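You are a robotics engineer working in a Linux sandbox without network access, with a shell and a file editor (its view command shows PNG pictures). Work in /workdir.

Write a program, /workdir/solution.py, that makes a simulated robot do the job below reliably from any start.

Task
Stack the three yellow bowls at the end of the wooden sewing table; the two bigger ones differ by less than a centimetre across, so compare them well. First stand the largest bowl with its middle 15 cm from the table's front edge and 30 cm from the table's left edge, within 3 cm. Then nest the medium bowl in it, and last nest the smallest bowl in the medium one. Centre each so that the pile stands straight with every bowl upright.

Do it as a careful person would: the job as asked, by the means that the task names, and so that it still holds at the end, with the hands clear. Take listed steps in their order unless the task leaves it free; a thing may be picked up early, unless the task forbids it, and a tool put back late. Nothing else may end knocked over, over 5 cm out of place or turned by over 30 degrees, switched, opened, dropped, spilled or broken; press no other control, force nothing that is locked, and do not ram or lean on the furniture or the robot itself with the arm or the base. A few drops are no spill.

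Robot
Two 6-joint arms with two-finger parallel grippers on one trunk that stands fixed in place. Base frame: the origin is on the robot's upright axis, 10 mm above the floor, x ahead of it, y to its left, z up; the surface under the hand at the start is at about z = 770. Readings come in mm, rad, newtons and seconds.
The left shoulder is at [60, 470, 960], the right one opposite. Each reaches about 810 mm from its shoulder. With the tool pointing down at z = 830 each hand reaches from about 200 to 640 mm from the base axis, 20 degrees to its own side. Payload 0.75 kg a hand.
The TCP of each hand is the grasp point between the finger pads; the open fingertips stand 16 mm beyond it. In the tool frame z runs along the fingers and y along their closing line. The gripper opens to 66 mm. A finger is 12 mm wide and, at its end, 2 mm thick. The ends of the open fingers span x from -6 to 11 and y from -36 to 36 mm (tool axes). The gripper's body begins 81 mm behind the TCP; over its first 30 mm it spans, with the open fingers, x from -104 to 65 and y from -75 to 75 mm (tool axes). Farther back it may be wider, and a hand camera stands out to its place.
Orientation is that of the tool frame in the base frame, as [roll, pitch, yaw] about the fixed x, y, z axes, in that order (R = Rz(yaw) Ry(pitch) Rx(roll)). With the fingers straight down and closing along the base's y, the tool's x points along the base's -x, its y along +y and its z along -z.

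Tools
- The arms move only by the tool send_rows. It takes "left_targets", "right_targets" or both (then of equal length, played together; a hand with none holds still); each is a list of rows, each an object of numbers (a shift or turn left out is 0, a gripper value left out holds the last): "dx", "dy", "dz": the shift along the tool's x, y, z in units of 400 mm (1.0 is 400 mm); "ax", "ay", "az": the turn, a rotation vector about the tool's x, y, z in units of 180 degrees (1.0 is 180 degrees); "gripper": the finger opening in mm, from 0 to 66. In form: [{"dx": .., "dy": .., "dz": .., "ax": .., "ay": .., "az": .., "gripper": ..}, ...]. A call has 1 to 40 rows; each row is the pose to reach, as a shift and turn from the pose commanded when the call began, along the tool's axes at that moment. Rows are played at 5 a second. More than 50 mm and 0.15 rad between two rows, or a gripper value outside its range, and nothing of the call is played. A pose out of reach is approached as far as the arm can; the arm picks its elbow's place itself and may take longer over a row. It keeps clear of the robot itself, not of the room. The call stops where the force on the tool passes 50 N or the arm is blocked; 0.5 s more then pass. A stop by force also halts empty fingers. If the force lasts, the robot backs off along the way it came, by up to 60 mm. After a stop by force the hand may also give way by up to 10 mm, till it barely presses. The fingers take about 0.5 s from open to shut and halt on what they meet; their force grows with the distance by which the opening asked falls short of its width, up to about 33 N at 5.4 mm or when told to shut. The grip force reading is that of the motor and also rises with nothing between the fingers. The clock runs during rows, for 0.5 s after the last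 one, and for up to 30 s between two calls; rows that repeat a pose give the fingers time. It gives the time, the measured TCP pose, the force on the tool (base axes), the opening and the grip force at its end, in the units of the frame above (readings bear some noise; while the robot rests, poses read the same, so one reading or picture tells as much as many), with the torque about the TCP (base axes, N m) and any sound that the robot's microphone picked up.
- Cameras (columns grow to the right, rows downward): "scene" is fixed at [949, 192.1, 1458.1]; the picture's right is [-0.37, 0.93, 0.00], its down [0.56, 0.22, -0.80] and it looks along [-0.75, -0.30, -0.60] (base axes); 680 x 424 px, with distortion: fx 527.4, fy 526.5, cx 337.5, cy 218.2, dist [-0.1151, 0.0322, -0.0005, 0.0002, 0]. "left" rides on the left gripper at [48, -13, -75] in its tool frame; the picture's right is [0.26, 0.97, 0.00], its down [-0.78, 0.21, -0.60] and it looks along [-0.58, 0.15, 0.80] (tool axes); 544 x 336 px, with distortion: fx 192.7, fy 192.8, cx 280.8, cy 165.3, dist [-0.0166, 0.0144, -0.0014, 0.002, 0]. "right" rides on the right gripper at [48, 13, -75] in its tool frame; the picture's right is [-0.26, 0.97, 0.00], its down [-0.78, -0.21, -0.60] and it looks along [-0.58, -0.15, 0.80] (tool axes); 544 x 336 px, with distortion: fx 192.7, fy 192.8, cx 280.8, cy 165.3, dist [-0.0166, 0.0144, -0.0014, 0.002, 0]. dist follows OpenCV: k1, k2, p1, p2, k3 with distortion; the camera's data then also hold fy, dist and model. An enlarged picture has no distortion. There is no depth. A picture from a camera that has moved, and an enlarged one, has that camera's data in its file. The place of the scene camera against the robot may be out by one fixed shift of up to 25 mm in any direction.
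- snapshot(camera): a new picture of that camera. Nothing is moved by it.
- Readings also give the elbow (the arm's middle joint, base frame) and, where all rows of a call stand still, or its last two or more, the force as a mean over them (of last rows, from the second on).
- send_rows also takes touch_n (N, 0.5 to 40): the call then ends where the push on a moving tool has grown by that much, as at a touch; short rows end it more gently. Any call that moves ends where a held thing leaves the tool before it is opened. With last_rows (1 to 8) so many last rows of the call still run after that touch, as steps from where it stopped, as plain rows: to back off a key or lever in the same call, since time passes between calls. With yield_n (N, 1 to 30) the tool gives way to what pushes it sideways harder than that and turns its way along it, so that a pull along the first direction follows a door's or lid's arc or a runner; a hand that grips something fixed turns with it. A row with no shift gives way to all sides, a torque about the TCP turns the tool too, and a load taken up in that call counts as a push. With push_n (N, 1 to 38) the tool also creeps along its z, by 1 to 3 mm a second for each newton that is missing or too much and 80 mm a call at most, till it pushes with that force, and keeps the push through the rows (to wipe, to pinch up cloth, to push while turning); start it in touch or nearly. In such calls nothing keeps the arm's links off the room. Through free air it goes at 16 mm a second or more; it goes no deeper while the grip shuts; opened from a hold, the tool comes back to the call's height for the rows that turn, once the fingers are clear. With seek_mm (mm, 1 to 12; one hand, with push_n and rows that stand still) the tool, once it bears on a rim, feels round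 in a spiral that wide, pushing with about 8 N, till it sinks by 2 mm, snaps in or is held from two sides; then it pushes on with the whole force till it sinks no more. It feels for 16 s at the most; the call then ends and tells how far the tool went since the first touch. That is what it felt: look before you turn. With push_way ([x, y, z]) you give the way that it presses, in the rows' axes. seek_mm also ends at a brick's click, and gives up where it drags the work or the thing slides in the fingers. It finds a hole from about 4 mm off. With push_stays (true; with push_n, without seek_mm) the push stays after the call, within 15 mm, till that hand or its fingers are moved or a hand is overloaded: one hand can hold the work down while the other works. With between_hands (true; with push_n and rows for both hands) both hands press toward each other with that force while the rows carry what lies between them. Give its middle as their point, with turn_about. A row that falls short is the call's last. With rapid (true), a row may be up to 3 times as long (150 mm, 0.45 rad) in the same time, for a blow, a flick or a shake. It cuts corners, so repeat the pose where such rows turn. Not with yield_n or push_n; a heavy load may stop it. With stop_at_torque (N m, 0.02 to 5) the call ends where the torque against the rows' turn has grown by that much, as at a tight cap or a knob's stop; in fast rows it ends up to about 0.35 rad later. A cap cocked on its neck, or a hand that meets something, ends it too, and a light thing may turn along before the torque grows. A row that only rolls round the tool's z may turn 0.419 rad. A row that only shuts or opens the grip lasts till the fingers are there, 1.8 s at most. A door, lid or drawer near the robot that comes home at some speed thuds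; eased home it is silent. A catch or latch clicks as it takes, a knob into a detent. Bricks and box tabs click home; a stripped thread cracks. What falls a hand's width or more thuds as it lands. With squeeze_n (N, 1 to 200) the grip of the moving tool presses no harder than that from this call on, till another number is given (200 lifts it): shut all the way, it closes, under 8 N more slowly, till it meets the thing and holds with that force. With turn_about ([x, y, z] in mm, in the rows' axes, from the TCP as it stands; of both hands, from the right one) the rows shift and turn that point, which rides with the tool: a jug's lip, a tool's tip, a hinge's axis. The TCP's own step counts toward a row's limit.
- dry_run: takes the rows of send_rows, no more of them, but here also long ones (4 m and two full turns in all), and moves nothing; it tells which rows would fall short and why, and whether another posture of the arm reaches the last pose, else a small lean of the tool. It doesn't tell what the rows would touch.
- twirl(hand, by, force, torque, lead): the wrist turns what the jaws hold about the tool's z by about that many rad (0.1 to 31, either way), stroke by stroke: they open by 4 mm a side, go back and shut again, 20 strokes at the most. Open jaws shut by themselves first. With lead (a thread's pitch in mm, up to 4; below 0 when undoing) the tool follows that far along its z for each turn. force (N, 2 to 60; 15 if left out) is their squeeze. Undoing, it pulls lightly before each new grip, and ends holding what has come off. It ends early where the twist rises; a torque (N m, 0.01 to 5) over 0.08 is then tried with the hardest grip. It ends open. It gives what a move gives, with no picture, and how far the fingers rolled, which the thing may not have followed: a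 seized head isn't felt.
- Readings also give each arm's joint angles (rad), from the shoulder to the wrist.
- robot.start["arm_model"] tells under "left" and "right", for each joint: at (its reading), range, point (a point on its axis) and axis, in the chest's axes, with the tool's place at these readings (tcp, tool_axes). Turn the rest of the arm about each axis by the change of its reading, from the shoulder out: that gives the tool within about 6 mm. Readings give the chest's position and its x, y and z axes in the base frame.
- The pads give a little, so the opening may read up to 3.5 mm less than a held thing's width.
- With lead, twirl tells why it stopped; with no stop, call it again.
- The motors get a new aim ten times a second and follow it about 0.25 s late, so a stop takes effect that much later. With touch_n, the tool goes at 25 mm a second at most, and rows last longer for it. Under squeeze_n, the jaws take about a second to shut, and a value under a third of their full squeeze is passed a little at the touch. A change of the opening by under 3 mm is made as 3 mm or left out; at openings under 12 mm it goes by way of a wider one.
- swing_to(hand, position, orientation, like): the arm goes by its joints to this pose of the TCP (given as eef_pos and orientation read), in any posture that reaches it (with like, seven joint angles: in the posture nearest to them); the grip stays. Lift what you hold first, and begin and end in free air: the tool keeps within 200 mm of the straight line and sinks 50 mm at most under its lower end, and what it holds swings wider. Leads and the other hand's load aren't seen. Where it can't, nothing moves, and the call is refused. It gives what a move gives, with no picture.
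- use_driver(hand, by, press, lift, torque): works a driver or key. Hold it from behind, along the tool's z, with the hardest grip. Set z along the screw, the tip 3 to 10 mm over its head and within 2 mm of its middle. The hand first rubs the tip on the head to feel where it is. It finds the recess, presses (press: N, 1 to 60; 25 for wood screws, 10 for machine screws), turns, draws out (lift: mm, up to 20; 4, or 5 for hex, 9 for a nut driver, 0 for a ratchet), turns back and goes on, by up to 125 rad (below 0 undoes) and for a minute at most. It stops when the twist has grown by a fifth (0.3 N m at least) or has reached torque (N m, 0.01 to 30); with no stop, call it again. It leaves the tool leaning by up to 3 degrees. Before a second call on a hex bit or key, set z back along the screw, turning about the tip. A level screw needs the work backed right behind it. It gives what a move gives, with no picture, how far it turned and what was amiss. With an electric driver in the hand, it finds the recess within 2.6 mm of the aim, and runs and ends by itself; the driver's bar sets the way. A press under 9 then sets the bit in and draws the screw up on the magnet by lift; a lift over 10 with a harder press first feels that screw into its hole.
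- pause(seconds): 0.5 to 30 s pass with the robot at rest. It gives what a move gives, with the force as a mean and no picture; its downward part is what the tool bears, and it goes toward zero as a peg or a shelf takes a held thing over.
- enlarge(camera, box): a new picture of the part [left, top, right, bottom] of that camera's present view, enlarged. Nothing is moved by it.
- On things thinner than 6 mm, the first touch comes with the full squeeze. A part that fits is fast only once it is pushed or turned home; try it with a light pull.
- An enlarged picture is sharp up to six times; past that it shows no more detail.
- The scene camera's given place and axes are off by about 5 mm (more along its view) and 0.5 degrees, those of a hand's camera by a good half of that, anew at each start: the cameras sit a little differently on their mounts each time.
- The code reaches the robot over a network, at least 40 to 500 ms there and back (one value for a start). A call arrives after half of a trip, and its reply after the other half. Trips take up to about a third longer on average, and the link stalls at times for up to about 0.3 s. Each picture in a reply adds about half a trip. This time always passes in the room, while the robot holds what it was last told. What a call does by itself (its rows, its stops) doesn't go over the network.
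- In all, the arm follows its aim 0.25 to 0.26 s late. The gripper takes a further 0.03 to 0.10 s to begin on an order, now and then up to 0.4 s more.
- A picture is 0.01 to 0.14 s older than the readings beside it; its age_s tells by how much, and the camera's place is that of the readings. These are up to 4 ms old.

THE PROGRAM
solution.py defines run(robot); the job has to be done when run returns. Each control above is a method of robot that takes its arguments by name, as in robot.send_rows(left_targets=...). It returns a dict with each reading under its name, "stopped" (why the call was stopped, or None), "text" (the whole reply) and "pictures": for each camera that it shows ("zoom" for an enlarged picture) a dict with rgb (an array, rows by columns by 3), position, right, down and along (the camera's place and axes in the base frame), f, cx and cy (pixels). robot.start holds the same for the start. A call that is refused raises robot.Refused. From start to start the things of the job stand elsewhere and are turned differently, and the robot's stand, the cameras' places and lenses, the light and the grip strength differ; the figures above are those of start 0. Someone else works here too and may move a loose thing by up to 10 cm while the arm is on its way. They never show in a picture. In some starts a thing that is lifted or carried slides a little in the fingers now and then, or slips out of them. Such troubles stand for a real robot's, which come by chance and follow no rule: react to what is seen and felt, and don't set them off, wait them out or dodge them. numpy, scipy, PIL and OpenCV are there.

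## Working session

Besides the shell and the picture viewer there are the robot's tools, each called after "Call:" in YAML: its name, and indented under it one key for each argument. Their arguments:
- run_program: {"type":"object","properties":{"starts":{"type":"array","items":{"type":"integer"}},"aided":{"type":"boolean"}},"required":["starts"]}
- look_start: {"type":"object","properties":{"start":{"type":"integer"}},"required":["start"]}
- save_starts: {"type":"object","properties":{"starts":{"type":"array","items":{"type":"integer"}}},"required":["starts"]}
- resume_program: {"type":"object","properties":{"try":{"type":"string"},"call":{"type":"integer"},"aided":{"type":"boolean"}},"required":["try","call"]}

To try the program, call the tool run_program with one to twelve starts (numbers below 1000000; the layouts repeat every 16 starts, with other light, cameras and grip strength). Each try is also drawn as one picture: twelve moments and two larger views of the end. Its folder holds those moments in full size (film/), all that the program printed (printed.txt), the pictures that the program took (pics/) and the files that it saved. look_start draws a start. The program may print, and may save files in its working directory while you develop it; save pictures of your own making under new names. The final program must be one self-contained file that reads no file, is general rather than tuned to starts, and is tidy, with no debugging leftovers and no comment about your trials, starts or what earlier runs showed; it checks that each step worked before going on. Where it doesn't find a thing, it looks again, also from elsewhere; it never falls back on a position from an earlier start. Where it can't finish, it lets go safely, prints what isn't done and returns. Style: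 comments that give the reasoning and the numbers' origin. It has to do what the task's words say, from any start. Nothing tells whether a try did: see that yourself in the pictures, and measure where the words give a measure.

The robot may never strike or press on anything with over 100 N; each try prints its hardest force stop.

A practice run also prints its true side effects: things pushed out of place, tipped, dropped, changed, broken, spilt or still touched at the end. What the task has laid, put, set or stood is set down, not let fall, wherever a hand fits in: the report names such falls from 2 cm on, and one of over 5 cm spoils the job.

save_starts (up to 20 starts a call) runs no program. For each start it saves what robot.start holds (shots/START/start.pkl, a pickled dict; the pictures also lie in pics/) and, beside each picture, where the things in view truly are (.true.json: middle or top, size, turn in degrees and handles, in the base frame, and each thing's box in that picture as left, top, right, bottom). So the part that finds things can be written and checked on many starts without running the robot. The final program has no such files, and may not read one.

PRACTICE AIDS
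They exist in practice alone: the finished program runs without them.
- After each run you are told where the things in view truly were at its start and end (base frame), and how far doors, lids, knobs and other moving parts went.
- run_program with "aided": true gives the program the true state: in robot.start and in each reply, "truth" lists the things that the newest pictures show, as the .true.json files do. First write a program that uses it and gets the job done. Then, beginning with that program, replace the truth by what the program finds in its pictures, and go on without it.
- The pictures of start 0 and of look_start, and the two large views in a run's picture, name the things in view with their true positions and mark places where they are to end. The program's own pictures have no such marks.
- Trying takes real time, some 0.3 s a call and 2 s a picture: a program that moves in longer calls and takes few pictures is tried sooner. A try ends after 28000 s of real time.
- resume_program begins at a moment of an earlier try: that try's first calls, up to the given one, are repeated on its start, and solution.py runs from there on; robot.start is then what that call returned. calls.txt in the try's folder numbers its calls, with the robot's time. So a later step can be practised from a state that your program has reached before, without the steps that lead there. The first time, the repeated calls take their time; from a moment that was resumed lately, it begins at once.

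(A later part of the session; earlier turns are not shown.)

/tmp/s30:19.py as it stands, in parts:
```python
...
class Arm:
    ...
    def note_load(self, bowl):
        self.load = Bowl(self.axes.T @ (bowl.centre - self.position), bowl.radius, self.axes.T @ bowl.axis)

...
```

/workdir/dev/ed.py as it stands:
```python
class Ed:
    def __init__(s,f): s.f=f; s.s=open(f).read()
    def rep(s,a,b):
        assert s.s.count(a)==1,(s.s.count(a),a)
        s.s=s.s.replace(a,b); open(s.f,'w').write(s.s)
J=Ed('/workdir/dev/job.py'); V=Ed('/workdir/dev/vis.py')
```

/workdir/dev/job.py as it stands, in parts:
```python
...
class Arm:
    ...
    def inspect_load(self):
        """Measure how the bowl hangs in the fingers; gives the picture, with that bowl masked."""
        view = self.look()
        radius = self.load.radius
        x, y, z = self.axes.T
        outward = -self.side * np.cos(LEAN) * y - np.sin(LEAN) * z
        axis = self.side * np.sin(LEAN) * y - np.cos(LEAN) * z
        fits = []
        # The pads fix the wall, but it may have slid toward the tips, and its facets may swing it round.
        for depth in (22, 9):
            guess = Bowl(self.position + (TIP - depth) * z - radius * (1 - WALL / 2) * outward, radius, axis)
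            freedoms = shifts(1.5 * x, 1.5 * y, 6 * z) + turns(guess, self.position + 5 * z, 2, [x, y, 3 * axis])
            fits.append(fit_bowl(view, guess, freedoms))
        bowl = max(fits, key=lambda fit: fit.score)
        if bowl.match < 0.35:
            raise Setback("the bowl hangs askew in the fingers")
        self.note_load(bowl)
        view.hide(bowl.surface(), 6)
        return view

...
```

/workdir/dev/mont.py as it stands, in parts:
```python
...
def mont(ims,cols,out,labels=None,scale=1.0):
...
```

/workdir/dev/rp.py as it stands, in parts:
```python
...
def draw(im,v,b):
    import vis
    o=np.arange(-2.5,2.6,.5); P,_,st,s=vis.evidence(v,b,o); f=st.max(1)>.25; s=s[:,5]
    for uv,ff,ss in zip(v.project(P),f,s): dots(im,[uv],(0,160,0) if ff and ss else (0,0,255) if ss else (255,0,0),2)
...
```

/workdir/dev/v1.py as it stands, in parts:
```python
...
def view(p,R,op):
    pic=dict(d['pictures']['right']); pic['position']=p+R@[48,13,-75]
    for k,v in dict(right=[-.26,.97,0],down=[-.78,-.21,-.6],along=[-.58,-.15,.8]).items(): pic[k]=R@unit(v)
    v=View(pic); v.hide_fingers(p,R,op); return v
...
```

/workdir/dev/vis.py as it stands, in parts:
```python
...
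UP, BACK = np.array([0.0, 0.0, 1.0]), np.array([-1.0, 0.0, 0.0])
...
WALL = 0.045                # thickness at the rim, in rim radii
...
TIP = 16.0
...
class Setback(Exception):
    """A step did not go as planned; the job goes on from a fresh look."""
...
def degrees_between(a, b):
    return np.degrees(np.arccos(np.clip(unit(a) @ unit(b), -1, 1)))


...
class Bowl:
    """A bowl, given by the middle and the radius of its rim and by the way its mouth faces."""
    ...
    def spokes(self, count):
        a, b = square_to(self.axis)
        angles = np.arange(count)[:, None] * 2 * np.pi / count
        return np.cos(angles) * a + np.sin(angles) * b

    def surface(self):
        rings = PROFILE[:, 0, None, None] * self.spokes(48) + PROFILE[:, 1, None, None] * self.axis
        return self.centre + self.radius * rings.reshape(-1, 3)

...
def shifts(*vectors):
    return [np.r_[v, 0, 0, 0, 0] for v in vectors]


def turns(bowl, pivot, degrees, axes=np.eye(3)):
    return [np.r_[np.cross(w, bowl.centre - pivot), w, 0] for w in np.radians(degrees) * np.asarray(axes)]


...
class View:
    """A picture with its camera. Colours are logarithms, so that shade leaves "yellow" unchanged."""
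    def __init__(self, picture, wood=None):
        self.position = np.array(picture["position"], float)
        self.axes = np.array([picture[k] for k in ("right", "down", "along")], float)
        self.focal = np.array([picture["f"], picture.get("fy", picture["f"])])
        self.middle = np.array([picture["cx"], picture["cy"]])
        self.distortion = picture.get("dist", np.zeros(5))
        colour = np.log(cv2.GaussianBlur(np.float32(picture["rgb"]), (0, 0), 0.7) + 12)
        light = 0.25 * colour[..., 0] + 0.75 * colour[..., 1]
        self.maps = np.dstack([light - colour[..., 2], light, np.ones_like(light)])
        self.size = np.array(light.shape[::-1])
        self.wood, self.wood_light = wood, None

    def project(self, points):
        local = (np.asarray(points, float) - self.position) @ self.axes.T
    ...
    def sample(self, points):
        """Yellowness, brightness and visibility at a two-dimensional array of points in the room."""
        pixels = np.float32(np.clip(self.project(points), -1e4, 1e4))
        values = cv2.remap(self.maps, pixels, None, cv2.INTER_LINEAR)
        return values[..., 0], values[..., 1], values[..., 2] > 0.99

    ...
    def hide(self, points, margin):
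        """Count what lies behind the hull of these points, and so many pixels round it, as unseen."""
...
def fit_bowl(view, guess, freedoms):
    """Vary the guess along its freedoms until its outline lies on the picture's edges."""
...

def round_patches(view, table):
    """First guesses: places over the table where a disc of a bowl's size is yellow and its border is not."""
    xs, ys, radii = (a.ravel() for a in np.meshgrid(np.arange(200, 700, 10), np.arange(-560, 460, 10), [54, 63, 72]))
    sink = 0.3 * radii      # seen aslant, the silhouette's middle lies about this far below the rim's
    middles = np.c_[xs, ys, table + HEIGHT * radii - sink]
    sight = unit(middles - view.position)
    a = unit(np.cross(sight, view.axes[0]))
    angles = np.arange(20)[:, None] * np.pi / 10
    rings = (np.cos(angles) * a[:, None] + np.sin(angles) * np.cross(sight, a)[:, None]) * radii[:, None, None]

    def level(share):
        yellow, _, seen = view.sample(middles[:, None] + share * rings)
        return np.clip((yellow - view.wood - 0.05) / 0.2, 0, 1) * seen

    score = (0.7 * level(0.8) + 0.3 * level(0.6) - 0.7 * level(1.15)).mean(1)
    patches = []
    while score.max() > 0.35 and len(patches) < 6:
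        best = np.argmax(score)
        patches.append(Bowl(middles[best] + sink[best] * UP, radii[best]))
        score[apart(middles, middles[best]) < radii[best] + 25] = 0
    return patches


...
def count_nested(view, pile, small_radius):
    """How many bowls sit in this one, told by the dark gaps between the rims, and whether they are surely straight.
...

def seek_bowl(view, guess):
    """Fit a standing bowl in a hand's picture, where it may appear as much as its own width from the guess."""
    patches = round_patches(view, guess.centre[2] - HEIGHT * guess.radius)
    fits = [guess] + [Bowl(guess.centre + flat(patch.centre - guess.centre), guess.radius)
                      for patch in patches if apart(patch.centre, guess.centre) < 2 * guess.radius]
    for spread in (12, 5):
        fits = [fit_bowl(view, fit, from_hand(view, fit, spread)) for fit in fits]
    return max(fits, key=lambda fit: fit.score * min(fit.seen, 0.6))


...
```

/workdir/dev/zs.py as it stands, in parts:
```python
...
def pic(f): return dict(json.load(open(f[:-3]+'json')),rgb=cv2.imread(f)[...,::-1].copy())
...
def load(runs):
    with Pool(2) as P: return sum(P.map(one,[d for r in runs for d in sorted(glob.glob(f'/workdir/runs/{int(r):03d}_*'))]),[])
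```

View /workdir/dev/a.png

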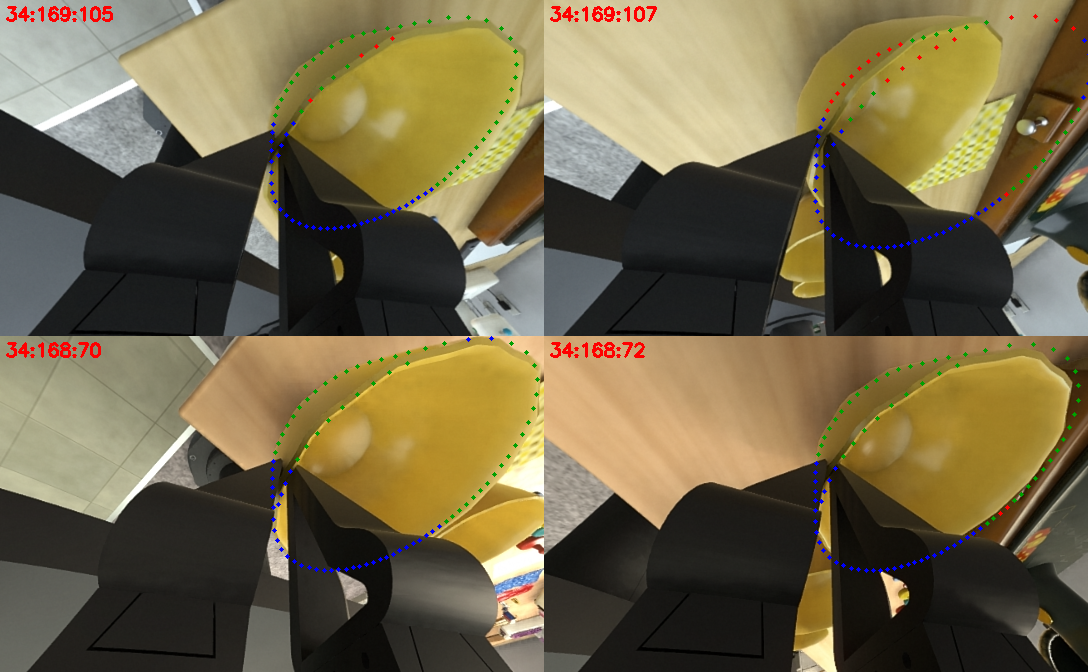

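```bash
cd /workdir/dev && python3 - <<'E'
from ed import *
a=J.s.index("        fits = []\n        # The pads fix"); b=J.s.index("        self.note_load(bowl)\n        view.hide(bowl.surface(), 6)")
J.rep(J.s[a:b],'''        pads = self.position + 5 * z

        def freedoms(bowl):
            return shifts(1.5 * x, 1.5 * y, 6 * z) + turns(bowl, pads, 2, [x, y, 3 * axis])

        # The pads fix the wall, but it may have slid toward the tips, and its facets may swing it round
        # by up to 11 degrees. Held by no more than its brim, the bowl also droops.
        guesses = []
        for depth, droop in ((22, 0), (10, 0), (3, 12)):
            bowl = Bowl(self.position + (TIP - depth) * z - radius * (1 - WALL / 2) * outward, radius, axis)
            ways = [swing * axis + droop * np.cross(outward, axis) for swing in (-6, 6)]
            guesses += map(bowl.changed, turns(bowl, pads, 1, ways))
        bowl = best_fit(view, guesses, freedoms)
        if bowl.match < 0.5:
            raise Setback("the bowl hangs askew in the fingers")
''')
V.rep('''def round_patches(view, table):''','''def best_fit(view, guesses, freedoms):
    """The best of the fits from these guesses, fitted once more; freedoms is a function of the bowl."""
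    bowl = max((fit_bowl(view, guess, freedoms(guess)) for guess in guesses), key=lambda fit: fit.score)
    return fit_bowl(view, bowl, freedoms(bowl))


def round_patches(view, table):''')
V.rep('''        self.wood, self.wood_light = wood, None
''','''        self.wood, self.wood_light = wood, None
        self.lowest = -np.inf       # what lies under this height counts as unseen
''')
V.rep("values[..., 2] > 0.99","(values[..., 2] > 0.99) & (points[..., 2] > self.lowest)")
V.rep('''def seek_bowl(view, guess):''','''def fit_cocked(view, pile, radius):
    """Fit a bowl that is wedged askew in the pile: the low point of its rim is just inside the pile's."""
    view.lowest = pile.centre[2]
    guesses = [Bowl(pile.centre + 0.93 * pile.radius * way - 10 * UP + radius * (np.sin(tilt) * UP - np.cos(tilt) * way),
                    radius, np.cos(tilt) * UP + np.sin(tilt) * way)
               for way in pile.spokes(16) for tilt in np.radians([18, 33, 48])]
    return best_fit(view, guesses, lambda bowl: shifts(*3 * np.eye(3)) + turns(bowl, bowl.centre, 5))


def seek_bowl(view, guess):''')
E
cat > t31.py <<'E'
from zs import *
from vis import *
from rp import draw,mont
np.set_printoptions(precision=0,suppress=True)
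nm=lambda z:z['f'].split('/')[3][1:3]+':'+z['f'].split('/')[3][9:]+':'+z['f'][-12:-9]
Z=[z for z in load([24,25,26,28,34]) if z['b'][1]>66 and z['m']>.5 and z['n']<3 and (nm(z)[:2]!='34' or '168' in nm(z))]
U=[]
for z in Z:
    if all(np.linalg.norm(z['b'][0]-u['b'][0])>3 for u in U): U.append(z)
def f(z):
    v=View(pic(z['f']),z['wood']); p=Bowl(*z['b']); c=count_nested(v,p,.76*p.radius); b=fit_cocked(v,p,p.radius*.95); im=cv2.imread(z['f']); draw(im,v,b)
    return (nm(z),round(z['m'],2),c[0],int(c[1]),b.middle-p.middle,'tilt',round(degrees_between(b.axis,UP)),'head',round(np.degrees(np.arctan2(*b.axis[1::-1]))),round(b.match,2),round(b.score,2),round(b.seen,2)),im[:,130:550]
with Pool(2) as P: R=P.map(f,U)
for r in R: print(*r[0])
mont([r[1] for r in R],5,'a.png',[r[0][0] for r in R],scale=.6)
E
time python3 t31.py
```

```text
24:28:083 0.81 1 0 [ 6. 11. 53.] tilt 43 head -126 0.83 0.5 0.64
24:28:148 0.89 1 1 [ 5. 19. 56.] tilt 48 head -101 0.85 0.47 0.72
24:28:202 0.97 1 1 [ 4.  4. 10.] tilt 3 head 38 0.98 0.64 0.66
25:28:115 0.89 1 1 [ 5.  4. 10.] tilt 3 head 28 0.81 0.58 0.67
25:28:143 0.9 1 1 [ 5.  4. 10.] tilt 3 head 33 0.83 0.59 0.67
25:28:169 0.89 1 1 [ 5.  4. 11.] tilt 3 head 41 0.83 0.59 0.67
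25:28:194 0.89 1 1 [ 5.  4. 11.] tilt 3 head 38 0.83 0.6 0.67
25:28:251 0.89 1 1 [ 5.  4. 11.] tilt 3 head 31 0.83 0.61 0.67
26:28:085 0.87 1 1 [ 5. 14. 54.] tilt 45 head -116 0.83 0.48 0.67
26:28:116 0.81 1 1 [ 7. 14. 54.] tilt 46 head -119 0.91 0.5 0.65
26:28:188 0.72 1 1 [ 9. 16. 51.] tilt 47 head -121 0.87 0.46 0.62
26:28:251 0.73 1 0 [ 6. 13. 53.] tilt 44 head -119 0.8 0.44 0.62
28:28:117 0.87 1 0 [4. 6. 9.] tilt 2 head 19 0.78 0.57 0.65
34:168:089 0.99 1 0 [ 2.  7. 23.] tilt 23 head -112 0.96 0.65 0.47
real	0m25.474s
user	0m43.799s
sys	0m1.644s
```

View /workdir/dev/a.png

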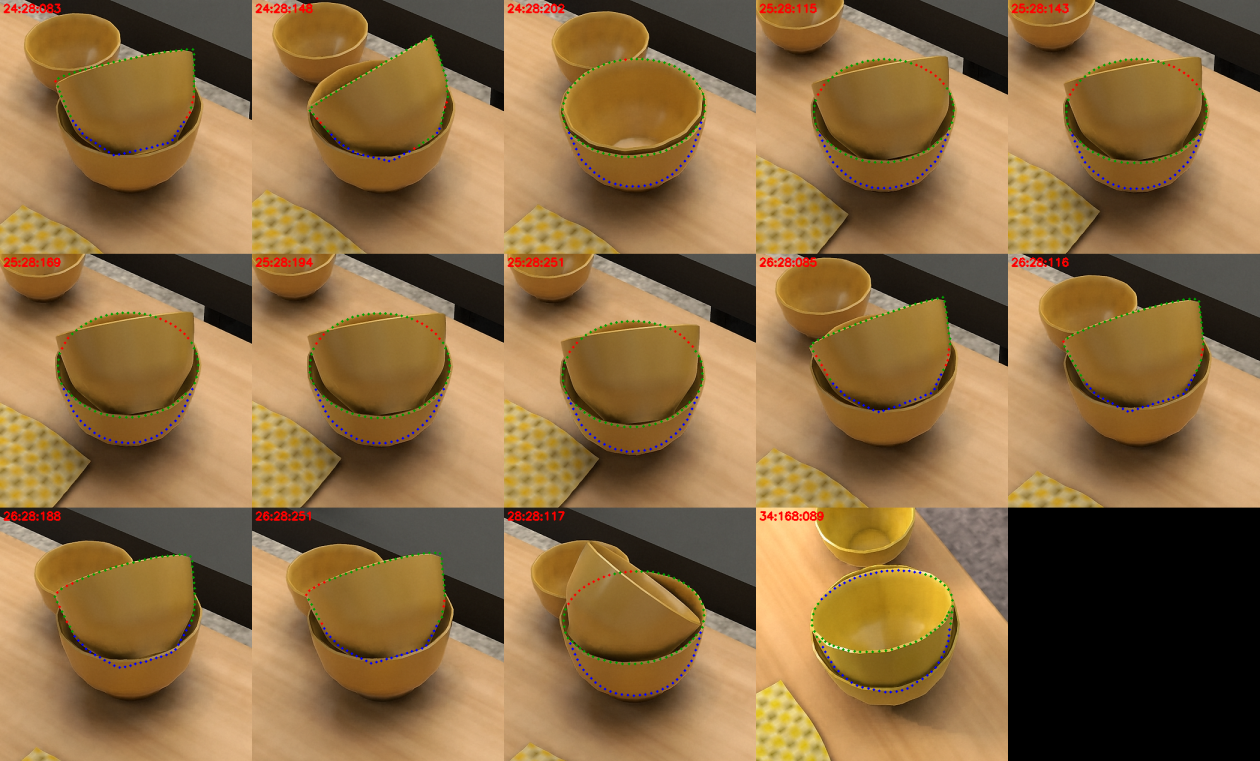

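```bash
cd /workdir/dev; wc -l vis.py job.py; cat vis.py
```

```text
  480 vis.py
  593 job.py
 1073 total
"""Stand the largest of three bowls at a given place on the table and nest the other two in it.

Seeing: the bowls share one shape, so the outline of that shape is fitted to the pictures. The
scene camera compares their sizes, hand and scene cameras together find the table's corner, and the
hand cameras steer the last centimetres, since the arms' own readings are some millimetres out.

Handling: the bowls are wider than the gripper opens, so each is pinched by its wall.

Every step starts from a fresh look at the table and does whatever is due next. That look is also
the check of the step before, and it deals with a bowl that has been moved or has slipped.

Lengths are in mm, and in the base frame unless said otherwise.
"""
import cv2
import numpy as np
from scipy.ndimage import gaussian_filter1d, maximum_filter1d
from scipy.optimize import least_squares

UP, BACK = np.array([0.0, 0.0, 1.0]), np.array([-1.0, 0.0, 0.0])

# The task's place for the pile, from the table's front and left edges.
FROM_FRONT, FROM_LEFT = 150.0, 300.0
# How far off a pile of one, two and three bowls may stand before it is set right. The task allows
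# 30 mm; a good 10 are kept for the error of the place itself, and each nesting may nudge it by 4.
LEEWAY = (10.0, 14.0, 18.0)

# The bowls' silhouette from rim to foot, as (radius, height), in rim radii. Sizes are measured.
PROFILE = np.array([(1.0, 0.0), (0.962, -0.15), (0.925, -0.37), (0.873, -0.60), (0.753, -0.84),
                    (0.553, -1.02), (0.413, -1.10), (0.41, -1.18)])
HEIGHT = -PROFILE[-1, 1]
WALL = 0.045                # thickness at the rim, in rim radii
LEAN = np.radians(14)       # of the wall below the rim: the first stretch of PROFILE
TIPPED = np.radians(54)     # tilt of a bowl that lies on its belly and the edge of its foot
PERCH = 0.55                # how much higher it lies when it is cocked in a bigger bowl, in rim radii
FLOORS = (0.13, 0.195)      # foot of the nested medium and small bowl over the table, in large radii

# The gripper in tool axes. The fingertips stand TIP beyond the TCP; FINGER and KNUCKLE are hulls
# round one shut finger, as the hand's camera shows it.
TIP = 16.0
FINGER = np.array([(6, 0, 16), (6, 2, 16), (-6, 0, 16), (22, 15, -35), (-19, 0, -50), (22, 0, -50)])
KNUCKLE = np.array([(21, 5, -38), (21, 36, -38), (28, 5, -52), (28, 38, -52), (-30, 5, -60), (0, 70, -70)])
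BODY = np.array([(-104, 0, -81), (-35, 75, -81), (35, 75, -81), (-35, -75, -81), (35, -75, -81)])
DECK_FRONT, DECK_TOP = 180.0, 890.0     # the plate that carries the arms

# Finger openings: all the way; 20 mm of play on either side of a wall; just clear of a wall.
WIDE, APPROACH, AJAR = 66.0, 44.0, 16.0
# How far below the rim the fingertips pinch: as deep as the wall is straight; less for a bowl that
# goes into another, where the outer finger is in the way; on the full pile, above the small rim.
DEEP, SHALLOW, BRIM = 26.0, 19.0, 8.0
# Carrying heights: clear of flat things on the table; just off the table, for a short way.
LIFT, SKIM = 30.0, 8.0


class Setback(Exception):
    """A step did not go as planned; the job goes on from a fresh look."""


# ------------------------------------------------------------------------------------ geometry

def unit(v):
    v = np.asarray(v, float)
    return v / (np.linalg.norm(v, axis=-1, keepdims=True) + 1e-12)


def flat(v):
    return np.asarray(v, float) * [1, 1, 0]


def apart(a, b):
    """Distance as seen from above."""
    return np.linalg.norm(flat(a - b), axis=-1)


def distance_to_segment(points, a, b):
    share = np.clip((points - a) @ (b - a) / ((b - a) @ (b - a) + 1e-9), 0, 1)
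    return np.linalg.norm(points - a - np.multiply.outer(share, b - a), axis=-1)


def rotation(vector):
    return cv2.Rodrigues(np.asarray(vector, float))[0]


def rotation_vector(matrix):
    return cv2.Rodrigues(np.ascontiguousarray(matrix))[0].ravel()


def degrees_between(a, b):
    return np.degrees(np.arccos(np.clip(unit(a) @ unit(b), -1, 1)))


def turn_onto(a, b):
    """The least rotation that takes direction a to direction b."""
    return rotation(unit(np.cross(a, b)) * np.radians(degrees_between(a, b)))


def square_to(axis):
    """Two unit vectors at right angles to the axis and to each other."""
    a = unit(np.cross(axis, [1, 0, 0] if abs(axis[0]) < 0.8 else [0, 1, 0]))
    return a, np.cross(axis, a)


class Bowl:
    """A bowl, given by the middle and the radius of its rim and by the way its mouth faces."""

    def __init__(self, centre, radius, axis=UP):
        self.centre, self.radius, self.axis = np.array(centre, float), float(radius), unit(axis)
        self.holds = 0      # bowls nested in it
        # Of a bowl fitted to a picture: the share of its outline in view, the share of that which
        # lies on an edge, and the fit's merit, by which rival fits are compared.
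        self.seen = self.match = self.score = 0.0

    @property
    def middle(self):
        return self.centre - HEIGHT / 2 * self.radius * self.axis

    @property
    def tipped(self):
        return degrees_between(self.axis, UP) > np.degrees(TIPPED) / 2

    def spokes(self, count):
        a, b = square_to(self.axis)
        angles = np.arange(count)[:, None] * 2 * np.pi / count
        return np.cos(angles) * a + np.sin(angles) * b

    def surface(self):
        rings = PROFILE[:, 0, None, None] * self.spokes(48) + PROFILE[:, 1, None, None] * self.axis
        return self.centre + self.radius * rings.reshape(-1, 3)

    def changed(self, change):
        """The bowl after a change: shift (3 numbers), rotation vector (3) and relative growth (1)."""
        return Bowl(self.centre + change[:3], self.radius * (1 + change[6]), rotation(change[3:6]) @ self.axis)


# A fit may vary a bowl along "freedoms": changes, each as large as one standard deviation.

def shifts(*vectors):
    return [np.r_[v, 0, 0, 0, 0] for v in vectors]


def turns(bowl, pivot, degrees, axes=np.eye(3)):
    return [np.r_[np.cross(w, bowl.centre - pivot), w, 0] for w in np.radians(degrees) * np.asarray(axes)]


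def on_table(bowl, growth):
    """A bowl that stands on the table may slide, and grow upward by this share."""
    return shifts([10, 0, 0], [0, 10, 0]) + [growth * np.r_[0, 0, HEIGHT * bowl.radius, 0, 0, 0, 1]]


def from_hand(view, bowl, spread):
    """A hand's camera is some mm and about 3 degrees from where it is read; the bowl seems as far out."""
    freedoms = shifts(*spread * np.eye(3)) + turns(bowl, view.position, 3)
    return freedoms + (turns(bowl, bowl.middle, 10, [UP]) if bowl.tipped else [])


# -------------------------------------------------------------------------------------- seeing

class View:
    """A picture with its camera. Colours are logarithms, so that shade leaves "yellow" unchanged."""

    def __init__(self, picture, wood=None):
        self.position = np.array(picture["position"], float)
        self.axes = np.array([picture[k] for k in ("right", "down", "along")], float)
        self.focal = np.array([picture["f"], picture.get("fy", picture["f"])])
        self.middle = np.array([picture["cx"], picture["cy"]])
        self.distortion = picture.get("dist", np.zeros(5))
        colour = np.log(cv2.GaussianBlur(np.float32(picture["rgb"]), (0, 0), 0.7) + 12)
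        light = 0.25 * colour[..., 0] + 0.75 * colour[..., 1]
        self.maps = np.dstack([light - colour[..., 2], light, np.ones_like(light)])
        self.size = np.array(light.shape[::-1])
        self.wood, self.wood_light = wood, None
        self.lowest = -np.inf       # what lies under this height counts as unseen

    def project(self, points):
        local = (np.asarray(points, float) - self.position) @ self.axes.T
        depth = np.maximum(local[..., 2], 1.0)
        x, y = local[..., 0] / depth, local[..., 1] / depth
        k1, k2, p1, p2, k3 = self.distortion
        # The limits keep points far outside the picture from folding back into it.
        r2 = np.minimum(x * x + y * y, 4.0)
        radial = 1 + r2 * (k1 + r2 * (k2 + r2 * k3)) + 2 * np.clip(p1 * y + p2 * x, -0.02, 0.02)
        return np.stack([x * radial + p2 * r2, y * radial + p1 * r2], -1) * self.focal + self.middle

    def sample(self, points):
        """Yellowness, brightness and visibility at a two-dimensional array of points in the room."""
        pixels = np.float32(np.clip(self.project(points), -1e4, 1e4))
        values = cv2.remap(self.maps, pixels, None, cv2.INTER_LINEAR)
        return values[..., 0], values[..., 1], (values[..., 2] > 0.99) & (points[..., 2] > self.lowest)

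    def learn_wood(self, table):
        """Take the table's colour, against the camera's cast, from the stretch within the arms' reach."""
        grid = np.stack(np.meshgrid(np.arange(320, 620, 15.0), np.arange(-500, 220, 15.0), [table]), -1)
        yellow, light, seen = self.sample(grid[:, :, 0])
        if not seen.any():
            raise Setback("the table is not in view")
        bright = seen & (light > np.median(light[seen]) - 0.3)      # leaves out arms and shadows
        self.wood, self.wood_light = np.percentile(yellow[bright], 40), np.median(light[bright])

    def hide(self, points, margin):
        """Count what lies behind the hull of these points, and so many pixels round it, as unseen."""
        hull = cv2.convexHull(np.int32(np.clip(self.project(points), -1e4, 1e4)))
        seen = self.maps[..., 2].copy()
        cv2.fillConvexPoly(seen, hull, 0)
        cv2.polylines(seen, [hull], True, 0, 2 * margin)
        self.maps = np.dstack([self.maps[..., :2], seen])


def outline(bowl, eye, count=72):
    """Evenly spaced points of the bowl's silhouette as seen from the eye, and their outward normals."""
    sight = unit(bowl.centre - eye)
    surface = bowl.surface()
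    rays = surface - eye
    image = rays @ np.transpose(square_to(sight)) / np.maximum(rays @ sight, 1.0)[:, None]
    hull = cv2.convexHull(np.float32(image), returnPoints=False).ravel()
    loop = surface[np.append(hull, hull[0])]
    lengths = np.linalg.norm(np.cross(np.diff(loop, axis=0), unit(loop[1:] - eye)), axis=1)
    way = np.append(0, np.cumsum(lengths))
    marks = (np.arange(count) + 0.5) * way[-1] / count
    side = np.searchsorted(way, marks) - 1
    points = np.stack([np.interp(marks, way, loop[:, k]) for k in range(3)], 1)
    normals = unit(np.cross(loop[side] - eye, loop[side + 1] - eye))
    return points, normals * np.sign(normals @ (eye - surface.mean(0)))[:, None]


def near_rim(bowl, eye, count=72):
    """The stretch of rim that crosses the silhouette: points, normals and the rim's apparent width."""
    spokes = bowl.spokes(count)
    points = bowl.centre + bowl.radius * (1 - WALL / 2) * spokes
    back = unit(eye - points)
    keep = ((back * (spokes - np.tan(LEAN) * bowl.axis)).sum(1) > 0.1) & (back @ bowl.axis > 0.1)
    normals = unit(np.cross(np.cross(bowl.axis, spokes), back))
    return points[keep], normals[keep], (normals * spokes).sum(1)[keep] * WALL * bowl.radius


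def evidence(view, bowl, offsets):
    """How much (0 to 1) the picture looks like a bowl's edge at these offsets across its outline.

    Gives the outline's points and normals, and that strength and the visibility for each offset.
    """
    def across(points, normals, shift):
        return view.sample(points[:, None] + (offsets + shift[:, None])[..., None] * normals[:, None])

    def pixel(points):
        return np.linalg.norm(points - view.position, axis=1) / view.focal[0]

    def usual_yellow(*distances):
        yellow, _, seen = view.sample(edge + np.multiply.outer(distances, edge_normals))
        return np.median(np.append(yellow[seen], view.wood))

    def rate(step, yellow):
        return np.maximum(step, 0) / (np.abs(step) + 0.45 * contrast) * np.clip(3 * (yellow - wood) / contrast, 0, 1)

    # Bowl and wood may be much alike, so steps are rated against their contrast at this very place.
    # The limits keep the grey floor from passing for wood, and the wood's grain for an edge.
    edge, edge_normals = outline(bowl, view.position)
    wood = np.clip(usual_yellow(10, 20), view.wood - 0.12, view.wood)
    contrast = np.clip(usual_yellow(-10, -20) - wood, 0.2, 0.45)

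    # The silhouette is where the yellow ends; an edge with more yellow beyond it counts less.
    gap = np.maximum(1.5 * pixel(edge), 0.8)
    y_in, l_in, seen_in = across(edge, edge_normals, -gap)
    y_out, l_out, seen_out = across(edge, edge_normals, gap)
    within = np.maximum(y_in, across(edge, edge_normals, -gap - 4)[0])
    beyond = np.maximum(across(edge, edge_normals, gap + 1.5)[0], across(edge, edge_normals, gap + 3)[0])
    strength = rate(y_in - y_out + 0.4 * np.abs(l_in - l_out), within)
    strength *= 1 - 0.4 * np.clip((beyond - wood) / np.maximum(within - wood, 0.1), 0, 1)
    seen = seen_in & seen_out

    # The near rim is a pale line between the outside and the inside of the bowl.
    rim, rim_normals, width = near_rim(bowl, view.position)
    if len(rim):
        gap = np.maximum(2.0 * pixel(rim), width)
        (y0, l0, s0), (y1, l1, _), (y2, l2, s2) = (across(rim, rim_normals, k * gap) for k in (-1, 0, 1))
        inner, outer = (l1 - y1) - (l0 - y0), (l1 - y1) - (l2 - y2)
        ridge = np.minimum(0.6 * inner + 0.4 * outer, 3 * np.minimum(inner, outer) + contrast / 3)
        strength = np.vstack([strength, rate(ridge, np.maximum(y0, y2))])
        seen = np.vstack([seen, s0 & s2])
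    return np.vstack([edge, rim]), np.vstack([edge_normals, rim_normals]), strength * seen, seen


def fit_bowl(view, guess, freedoms):
    """Vary the guess along its freedoms until its outline lies on the picture's edges."""
    freedoms = np.transpose(freedoms)
    count = freedoms.shape[1]
    state, spread = np.zeros(count), np.eye(count)
    draws = np.vstack([np.zeros(count), np.random.default_rng(0).normal(size=(600, count))])
    # Coarse to fine, down to the 2 mm by which the rims are out of round.
    for blur in (5.0, 3.5, 2.5, 1.8, 1.8):
        bowl = guess.changed(freedoms @ state)
        offsets = np.arange(-8 * blur, 8 * blur, 0.5)
        points, normals, strength, seen = evidence(view, bowl, offsets)
        levers = points - bowl.centre
        slope = np.c_[normals, np.cross(levers, normals), (levers * normals).sum(1)] @ freedoms
        peaks = strength * (strength == maximum_filter1d(strength, 9, axis=1)) * (strength > 0.15)
        rows = np.arange(len(points))
        step = np.zeros(count)
        if blur > 2:
            # The best of many scattered poses, so as not to catch on the nearest false edge.
            merit = gaussian_filter1d(maximum_filter1d(peaks, int(2 * blur) * 2 + 1, axis=1), blur, axis=1)
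            steps = draws @ np.linalg.cholesky(spread).T
            columns = np.clip((steps @ slope.T - offsets[0]) * 2, 0, len(offsets) - 1).astype(int)
            step = steps[np.argmax(merit[rows, columns].sum(1) - 0.25 * ((state + steps) ** 2).sum(1))]
        for _ in range(8):
            # Least squares, each point being drawn to the strong edges near it.
            miss = offsets - (slope @ step)[:, None]
            pull = peaks ** 2 * np.exp(-0.5 * (miss / blur) ** 2)
            total = pull.sum(1) + 1e-9
            weight = total / (total + 0.05) / (2 * blur) ** 2
            gradient = slope.T @ (weight * (pull * miss).sum(1) / total) - state - step
            step = step + np.linalg.solve(slope.T @ (slope * weight[:, None]) + np.eye(count), gradient)
        state = state + step
        spread = np.linalg.inv(slope.T @ slope / len(slope) / (0.7 * blur) ** 2 + np.eye(count))
    bowl = guess.changed(freedoms @ state)
    visible = seen[rows, np.abs(miss).argmin(1)]
    bowl.seen = visible.mean()
    if visible.sum() > 5:
        bowl.match = ((peaks * (np.abs(miss) < 2.8)).max(1) > 0.25)[visible].mean()
        bowl.score = (peaks * np.exp(-0.5 * (miss / 2.5) ** 2)).max(1)[visible].mean() - 0.004 * state @ state
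    return bowl


def best_fit(view, guesses, freedoms):
    """The best of the fits from these guesses, fitted once more; freedoms is a function of the bowl."""
    bowl = max((fit_bowl(view, guess, freedoms(guess)) for guess in guesses), key=lambda fit: fit.score)
    return fit_bowl(view, bowl, freedoms(bowl))


def round_patches(view, table):
    """First guesses: places over the table where a disc of a bowl's size is yellow and its border is not."""
    xs, ys, radii = (a.ravel() for a in np.meshgrid(np.arange(200, 700, 10), np.arange(-560, 460, 10), [54, 63, 72]))
    sink = 0.3 * radii      # seen aslant, the silhouette's middle lies about this far below the rim's
    middles = np.c_[xs, ys, table + HEIGHT * radii - sink]
    sight = unit(middles - view.position)
    a = unit(np.cross(sight, view.axes[0]))
    angles = np.arange(20)[:, None] * np.pi / 10
    rings = (np.cos(angles) * a[:, None] + np.sin(angles) * np.cross(sight, a)[:, None]) * radii[:, None, None]

    def level(share):
        yellow, _, seen = view.sample(middles[:, None] + share * rings)
        return np.clip((yellow - view.wood - 0.05) / 0.2, 0, 1) * seen

    score = (0.7 * level(0.8) + 0.3 * level(0.6) - 0.7 * level(1.15)).mean(1)
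    patches = []
    while score.max() > 0.35 and len(patches) < 6:
        best = np.argmax(score)
        patches.append(Bowl(middles[best] + sink[best] * UP, radii[best]))
        score[apart(middles, middles[best]) < radii[best] + 25] = 0
    return patches


def patterned(view, bowl):
    """Whether the yellow is broken up from point to point, as on checked cloth."""
    rings = bowl.centre + bowl.radius * np.array([0.5, 0.65, 0.8])[:, None, None] * bowl.spokes(90)
    yellow, _, seen = view.sample(rings)
    ripple = np.abs(yellow - (np.roll(yellow, 2, 1) + np.roll(yellow, -2, 1)) / 2)
    return not seen.any() or np.median(ripple[seen]) > 0.12 * (np.median(yellow[seen]) - view.wood)


def find_bowls(view, table):
    """All that may be a bowl on a table of this height, fitted as if it stood upright."""
    fits = [fit_bowl(view, patch, on_table(patch, 0.08)) for patch in round_patches(view, table)]
    return [bowl for bowl in fits if bowl.match > 0.3 and not patterned(view, bowl)]


def count_nested(view, pile, small_radius):
    """How many bowls sit in this one, told by the dark gaps between the rims, and whether they are surely straight.

    Within 2 mm the brightness rises by 0.5 or more from a gap to a rim, and by up to 0.1 on a plain wall.
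    """
    def rises(points):
        light = view.sample(points)[1]
        return light[:, 4:] - light[:, :-4]

    spokes = pile.spokes(72)
    facing = spokes @ unit(flat(view.position - pile.centre))
    # A seated medium bowl's rim stands about 5 mm over the large one's, with a sharp dark line between
    # them on the near side. Where the bowl is cocked, the line fades softly into its belly.
    near = pile.centre + pile.radius * (1 - WALL) * spokes[facing > 0.35, None]
    inward = unit(np.cross(view.position - near, np.cross(UP, near - pile.centre)))
    rise = rises(near + np.arange(-9, 13, 0.5)[:, None] * inward)
    line = np.median(np.minimum(np.maximum.accumulate(-rise, 1), rise).max(1))
    if line < 0.25:
        return 0, True
    # The small bowl sinks out of sight on the near side. If it is level and centred, its rim ends
    # against the dark gap all round the far side, within 8 mm of where it is due.
    centre = pile.centre + (HEIGHT * (small_radius - pile.radius) + FLOORS[1] * pile.radius) * UP
    rise = rises(centre + (small_radius - np.arange(-9, 9, 0.5))[:, None] * spokes[facing < 0.1, None])
    return 1 + int(np.percentile(rise.max(1), 20) > 0.25), line > 0.45


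def fit_cocked(view, pile, radius):
    """Fit a bowl that is wedged askew in the pile: the low point of its rim is just inside the pile's."""
    view.lowest = pile.centre[2]
    guesses = [Bowl(pile.centre + 0.93 * pile.radius * way - 10 * UP + radius * (np.sin(tilt) * UP - np.cos(tilt) * way),
                    radius, np.cos(tilt) * UP + np.sin(tilt) * way)
               for way in pile.spokes(16) for tilt in np.radians([18, 33, 48])]
    return best_fit(view, guesses, lambda bowl: shifts(*3 * np.eye(3)) + turns(bowl, bowl.centre, 5))


def seek_bowl(view, guess):
    """Fit a standing bowl in a hand's picture, where it may appear as much as its own width from the guess."""
    patches = round_patches(view, guess.centre[2] - HEIGHT * guess.radius)
    fits = [guess] + [Bowl(guess.centre + flat(patch.centre - guess.centre), guess.radius)
                      for patch in patches if apart(patch.centre, guess.centre) < 2 * guess.radius]
    for spread in (12, 5):
        fits = [fit_bowl(view, fit, from_hand(view, fit, spread)) for fit in fits]
    return max(fits, key=lambda fit: fit.score * min(fit.seen, 0.6))


def match_bowls(view, bowls):
    """Pairs of (as seen, as known) for those known bowls that a hand's picture shows well."""
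    pairs = [(seek_bowl(view, bowl), bowl) for bowl in bowls if unit(bowl.centre - view.position) @ view.axes[2] > 0.45]

    def distance(bowl):
        return np.linalg.norm(bowl.centre - view.position)

    # A big bowl taken for the small one, or the other way round, would seem a quarter nearer or farther.
    return [(seen, bowl) for seen, bowl in pairs
            if seen.match > 0.6 and seen.seen > 0.55 and abs(distance(seen) / distance(bowl) - 1) < 0.12]


def reconcile(eye, views, matches):
    """Make the hands' views and the scene camera at the eye agree about the bowls.

    Corrects the views, and gives the scale about the eye and the shift that the scene camera's
    findings need. The weights are the stated errors: the scene camera's place up to 25 mm (12 on
    each axis), a hand's 5 mm and 2.5 degrees; a fit is good to 1.5 mm across its line of sight,
    4 % along it and 2.5 degrees.
    """
    def misfits(x):
        scale, shift = 1 + x[0], x[1:4]
        terms = [x[:1] / 0.03, shift / 12]
        for view, pairs, (offset, turn) in zip(views, matches, x[4:].reshape(-1, 2, 3)):
            terms += [offset / 5, turn / np.radians(2.5)]
            for seen, known in pairs:
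                ray = scale * rotation(turn) @ (seen.centre - view.position)
                miss = view.position + offset + ray - (eye + shift + scale * (known.centre - eye))
                terms += [np.cross(miss, unit(ray)) / 1.5, [miss @ ray / (ray @ ray) / 0.04],
                          (rotation(turn) @ seen.axis - UP) / np.radians(2.5)]
        return np.concatenate(terms)

    x = least_squares(misfits, np.zeros(4 + 6 * len(views))).x
    for view, (offset, turn) in zip(views, x[4:].reshape(-1, 2, 3)):
        view.position, view.axes = view.position + offset, view.axes @ rotation(turn).T
    return 1 + x[0], x[1:4]


def find_corner(view, table, bowls):
    """The table's front left corner, the table's x and y axes, and the length seen of the shorter edge."""
    for bowl in bowls:
        if unit(bowl.centre - view.position) @ view.axes[2] > 0.3:
            view.hide(bowl.surface(), 3)
    # In the plane of the table top, mark where 24 mm of wood end, in front of all bowls or left of them.
    xs, ys = np.meshgrid(np.arange(150, 720, 2.0), np.arange(-300, 560, 2.0), indexing="ij")
    grid = np.dstack([xs, ys, np.full_like(xs, table)])
    in_front, to_left = xs < min(b.centre[0] for b in bowls), ys > max(b.centre[1] for b in bowls)
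    borders = []
    for axis, (outward, border) in enumerate(((np.array([-4, 0, 0]), in_front), (np.array([0, 4, 0]), to_left))):
        (y_in, l_in, seen_in), (y_out, l_out, seen_out) = view.sample(grid - outward), view.sample(grid + outward)
        step = y_in - y_out + 0.4 * np.abs(l_in - l_out)
        border &= seen_in & seen_out & (step > 0.15) & (step == maximum_filter1d(step, 7, axis=axis))
        for inward in (2, 4, 6):
            yellow, light, _ = view.sample(grid - inward * outward)
            border &= (yellow > view.wood - 0.2) & (light > view.wood_light - 0.5)
        borders.append(grid[border])

    def best_line(points, normal):
        """Offset and length of the fullest line; a point stands for 2 mm, and the blur leaves a fifth."""
        votes = gaussian_filter1d(np.histogram(points @ normal, np.arange(-500.5, 1000))[0] * 10.0, 2)
        return np.argmax(votes) - 500, votes.max()

    # The two edges are at right angles, and the robot faces the table to within 20 degrees.
    axes = max((rotation(yaw * UP).T[:2] for yaw in np.radians(np.arange(-20, 20, 0.25))),
               key=lambda normals: sum(length for _, length in map(best_line, borders, normals)))
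    lines = list(map(best_line, borders, axes))
    corner = table * UP
    for axis, (offset, _), sign in zip(axes, lines, (-1, 1)):
        # From beyond an edge, the wood ends at the underside of the 30 mm thick top.
        overhang = max(sign * (view.position @ axis - offset), 0)
        corner = corner + axis * (offset - sign * overhang * 30 / (view.position[2] - table))
    return corner, axes, min(length for _, length in lines)
```

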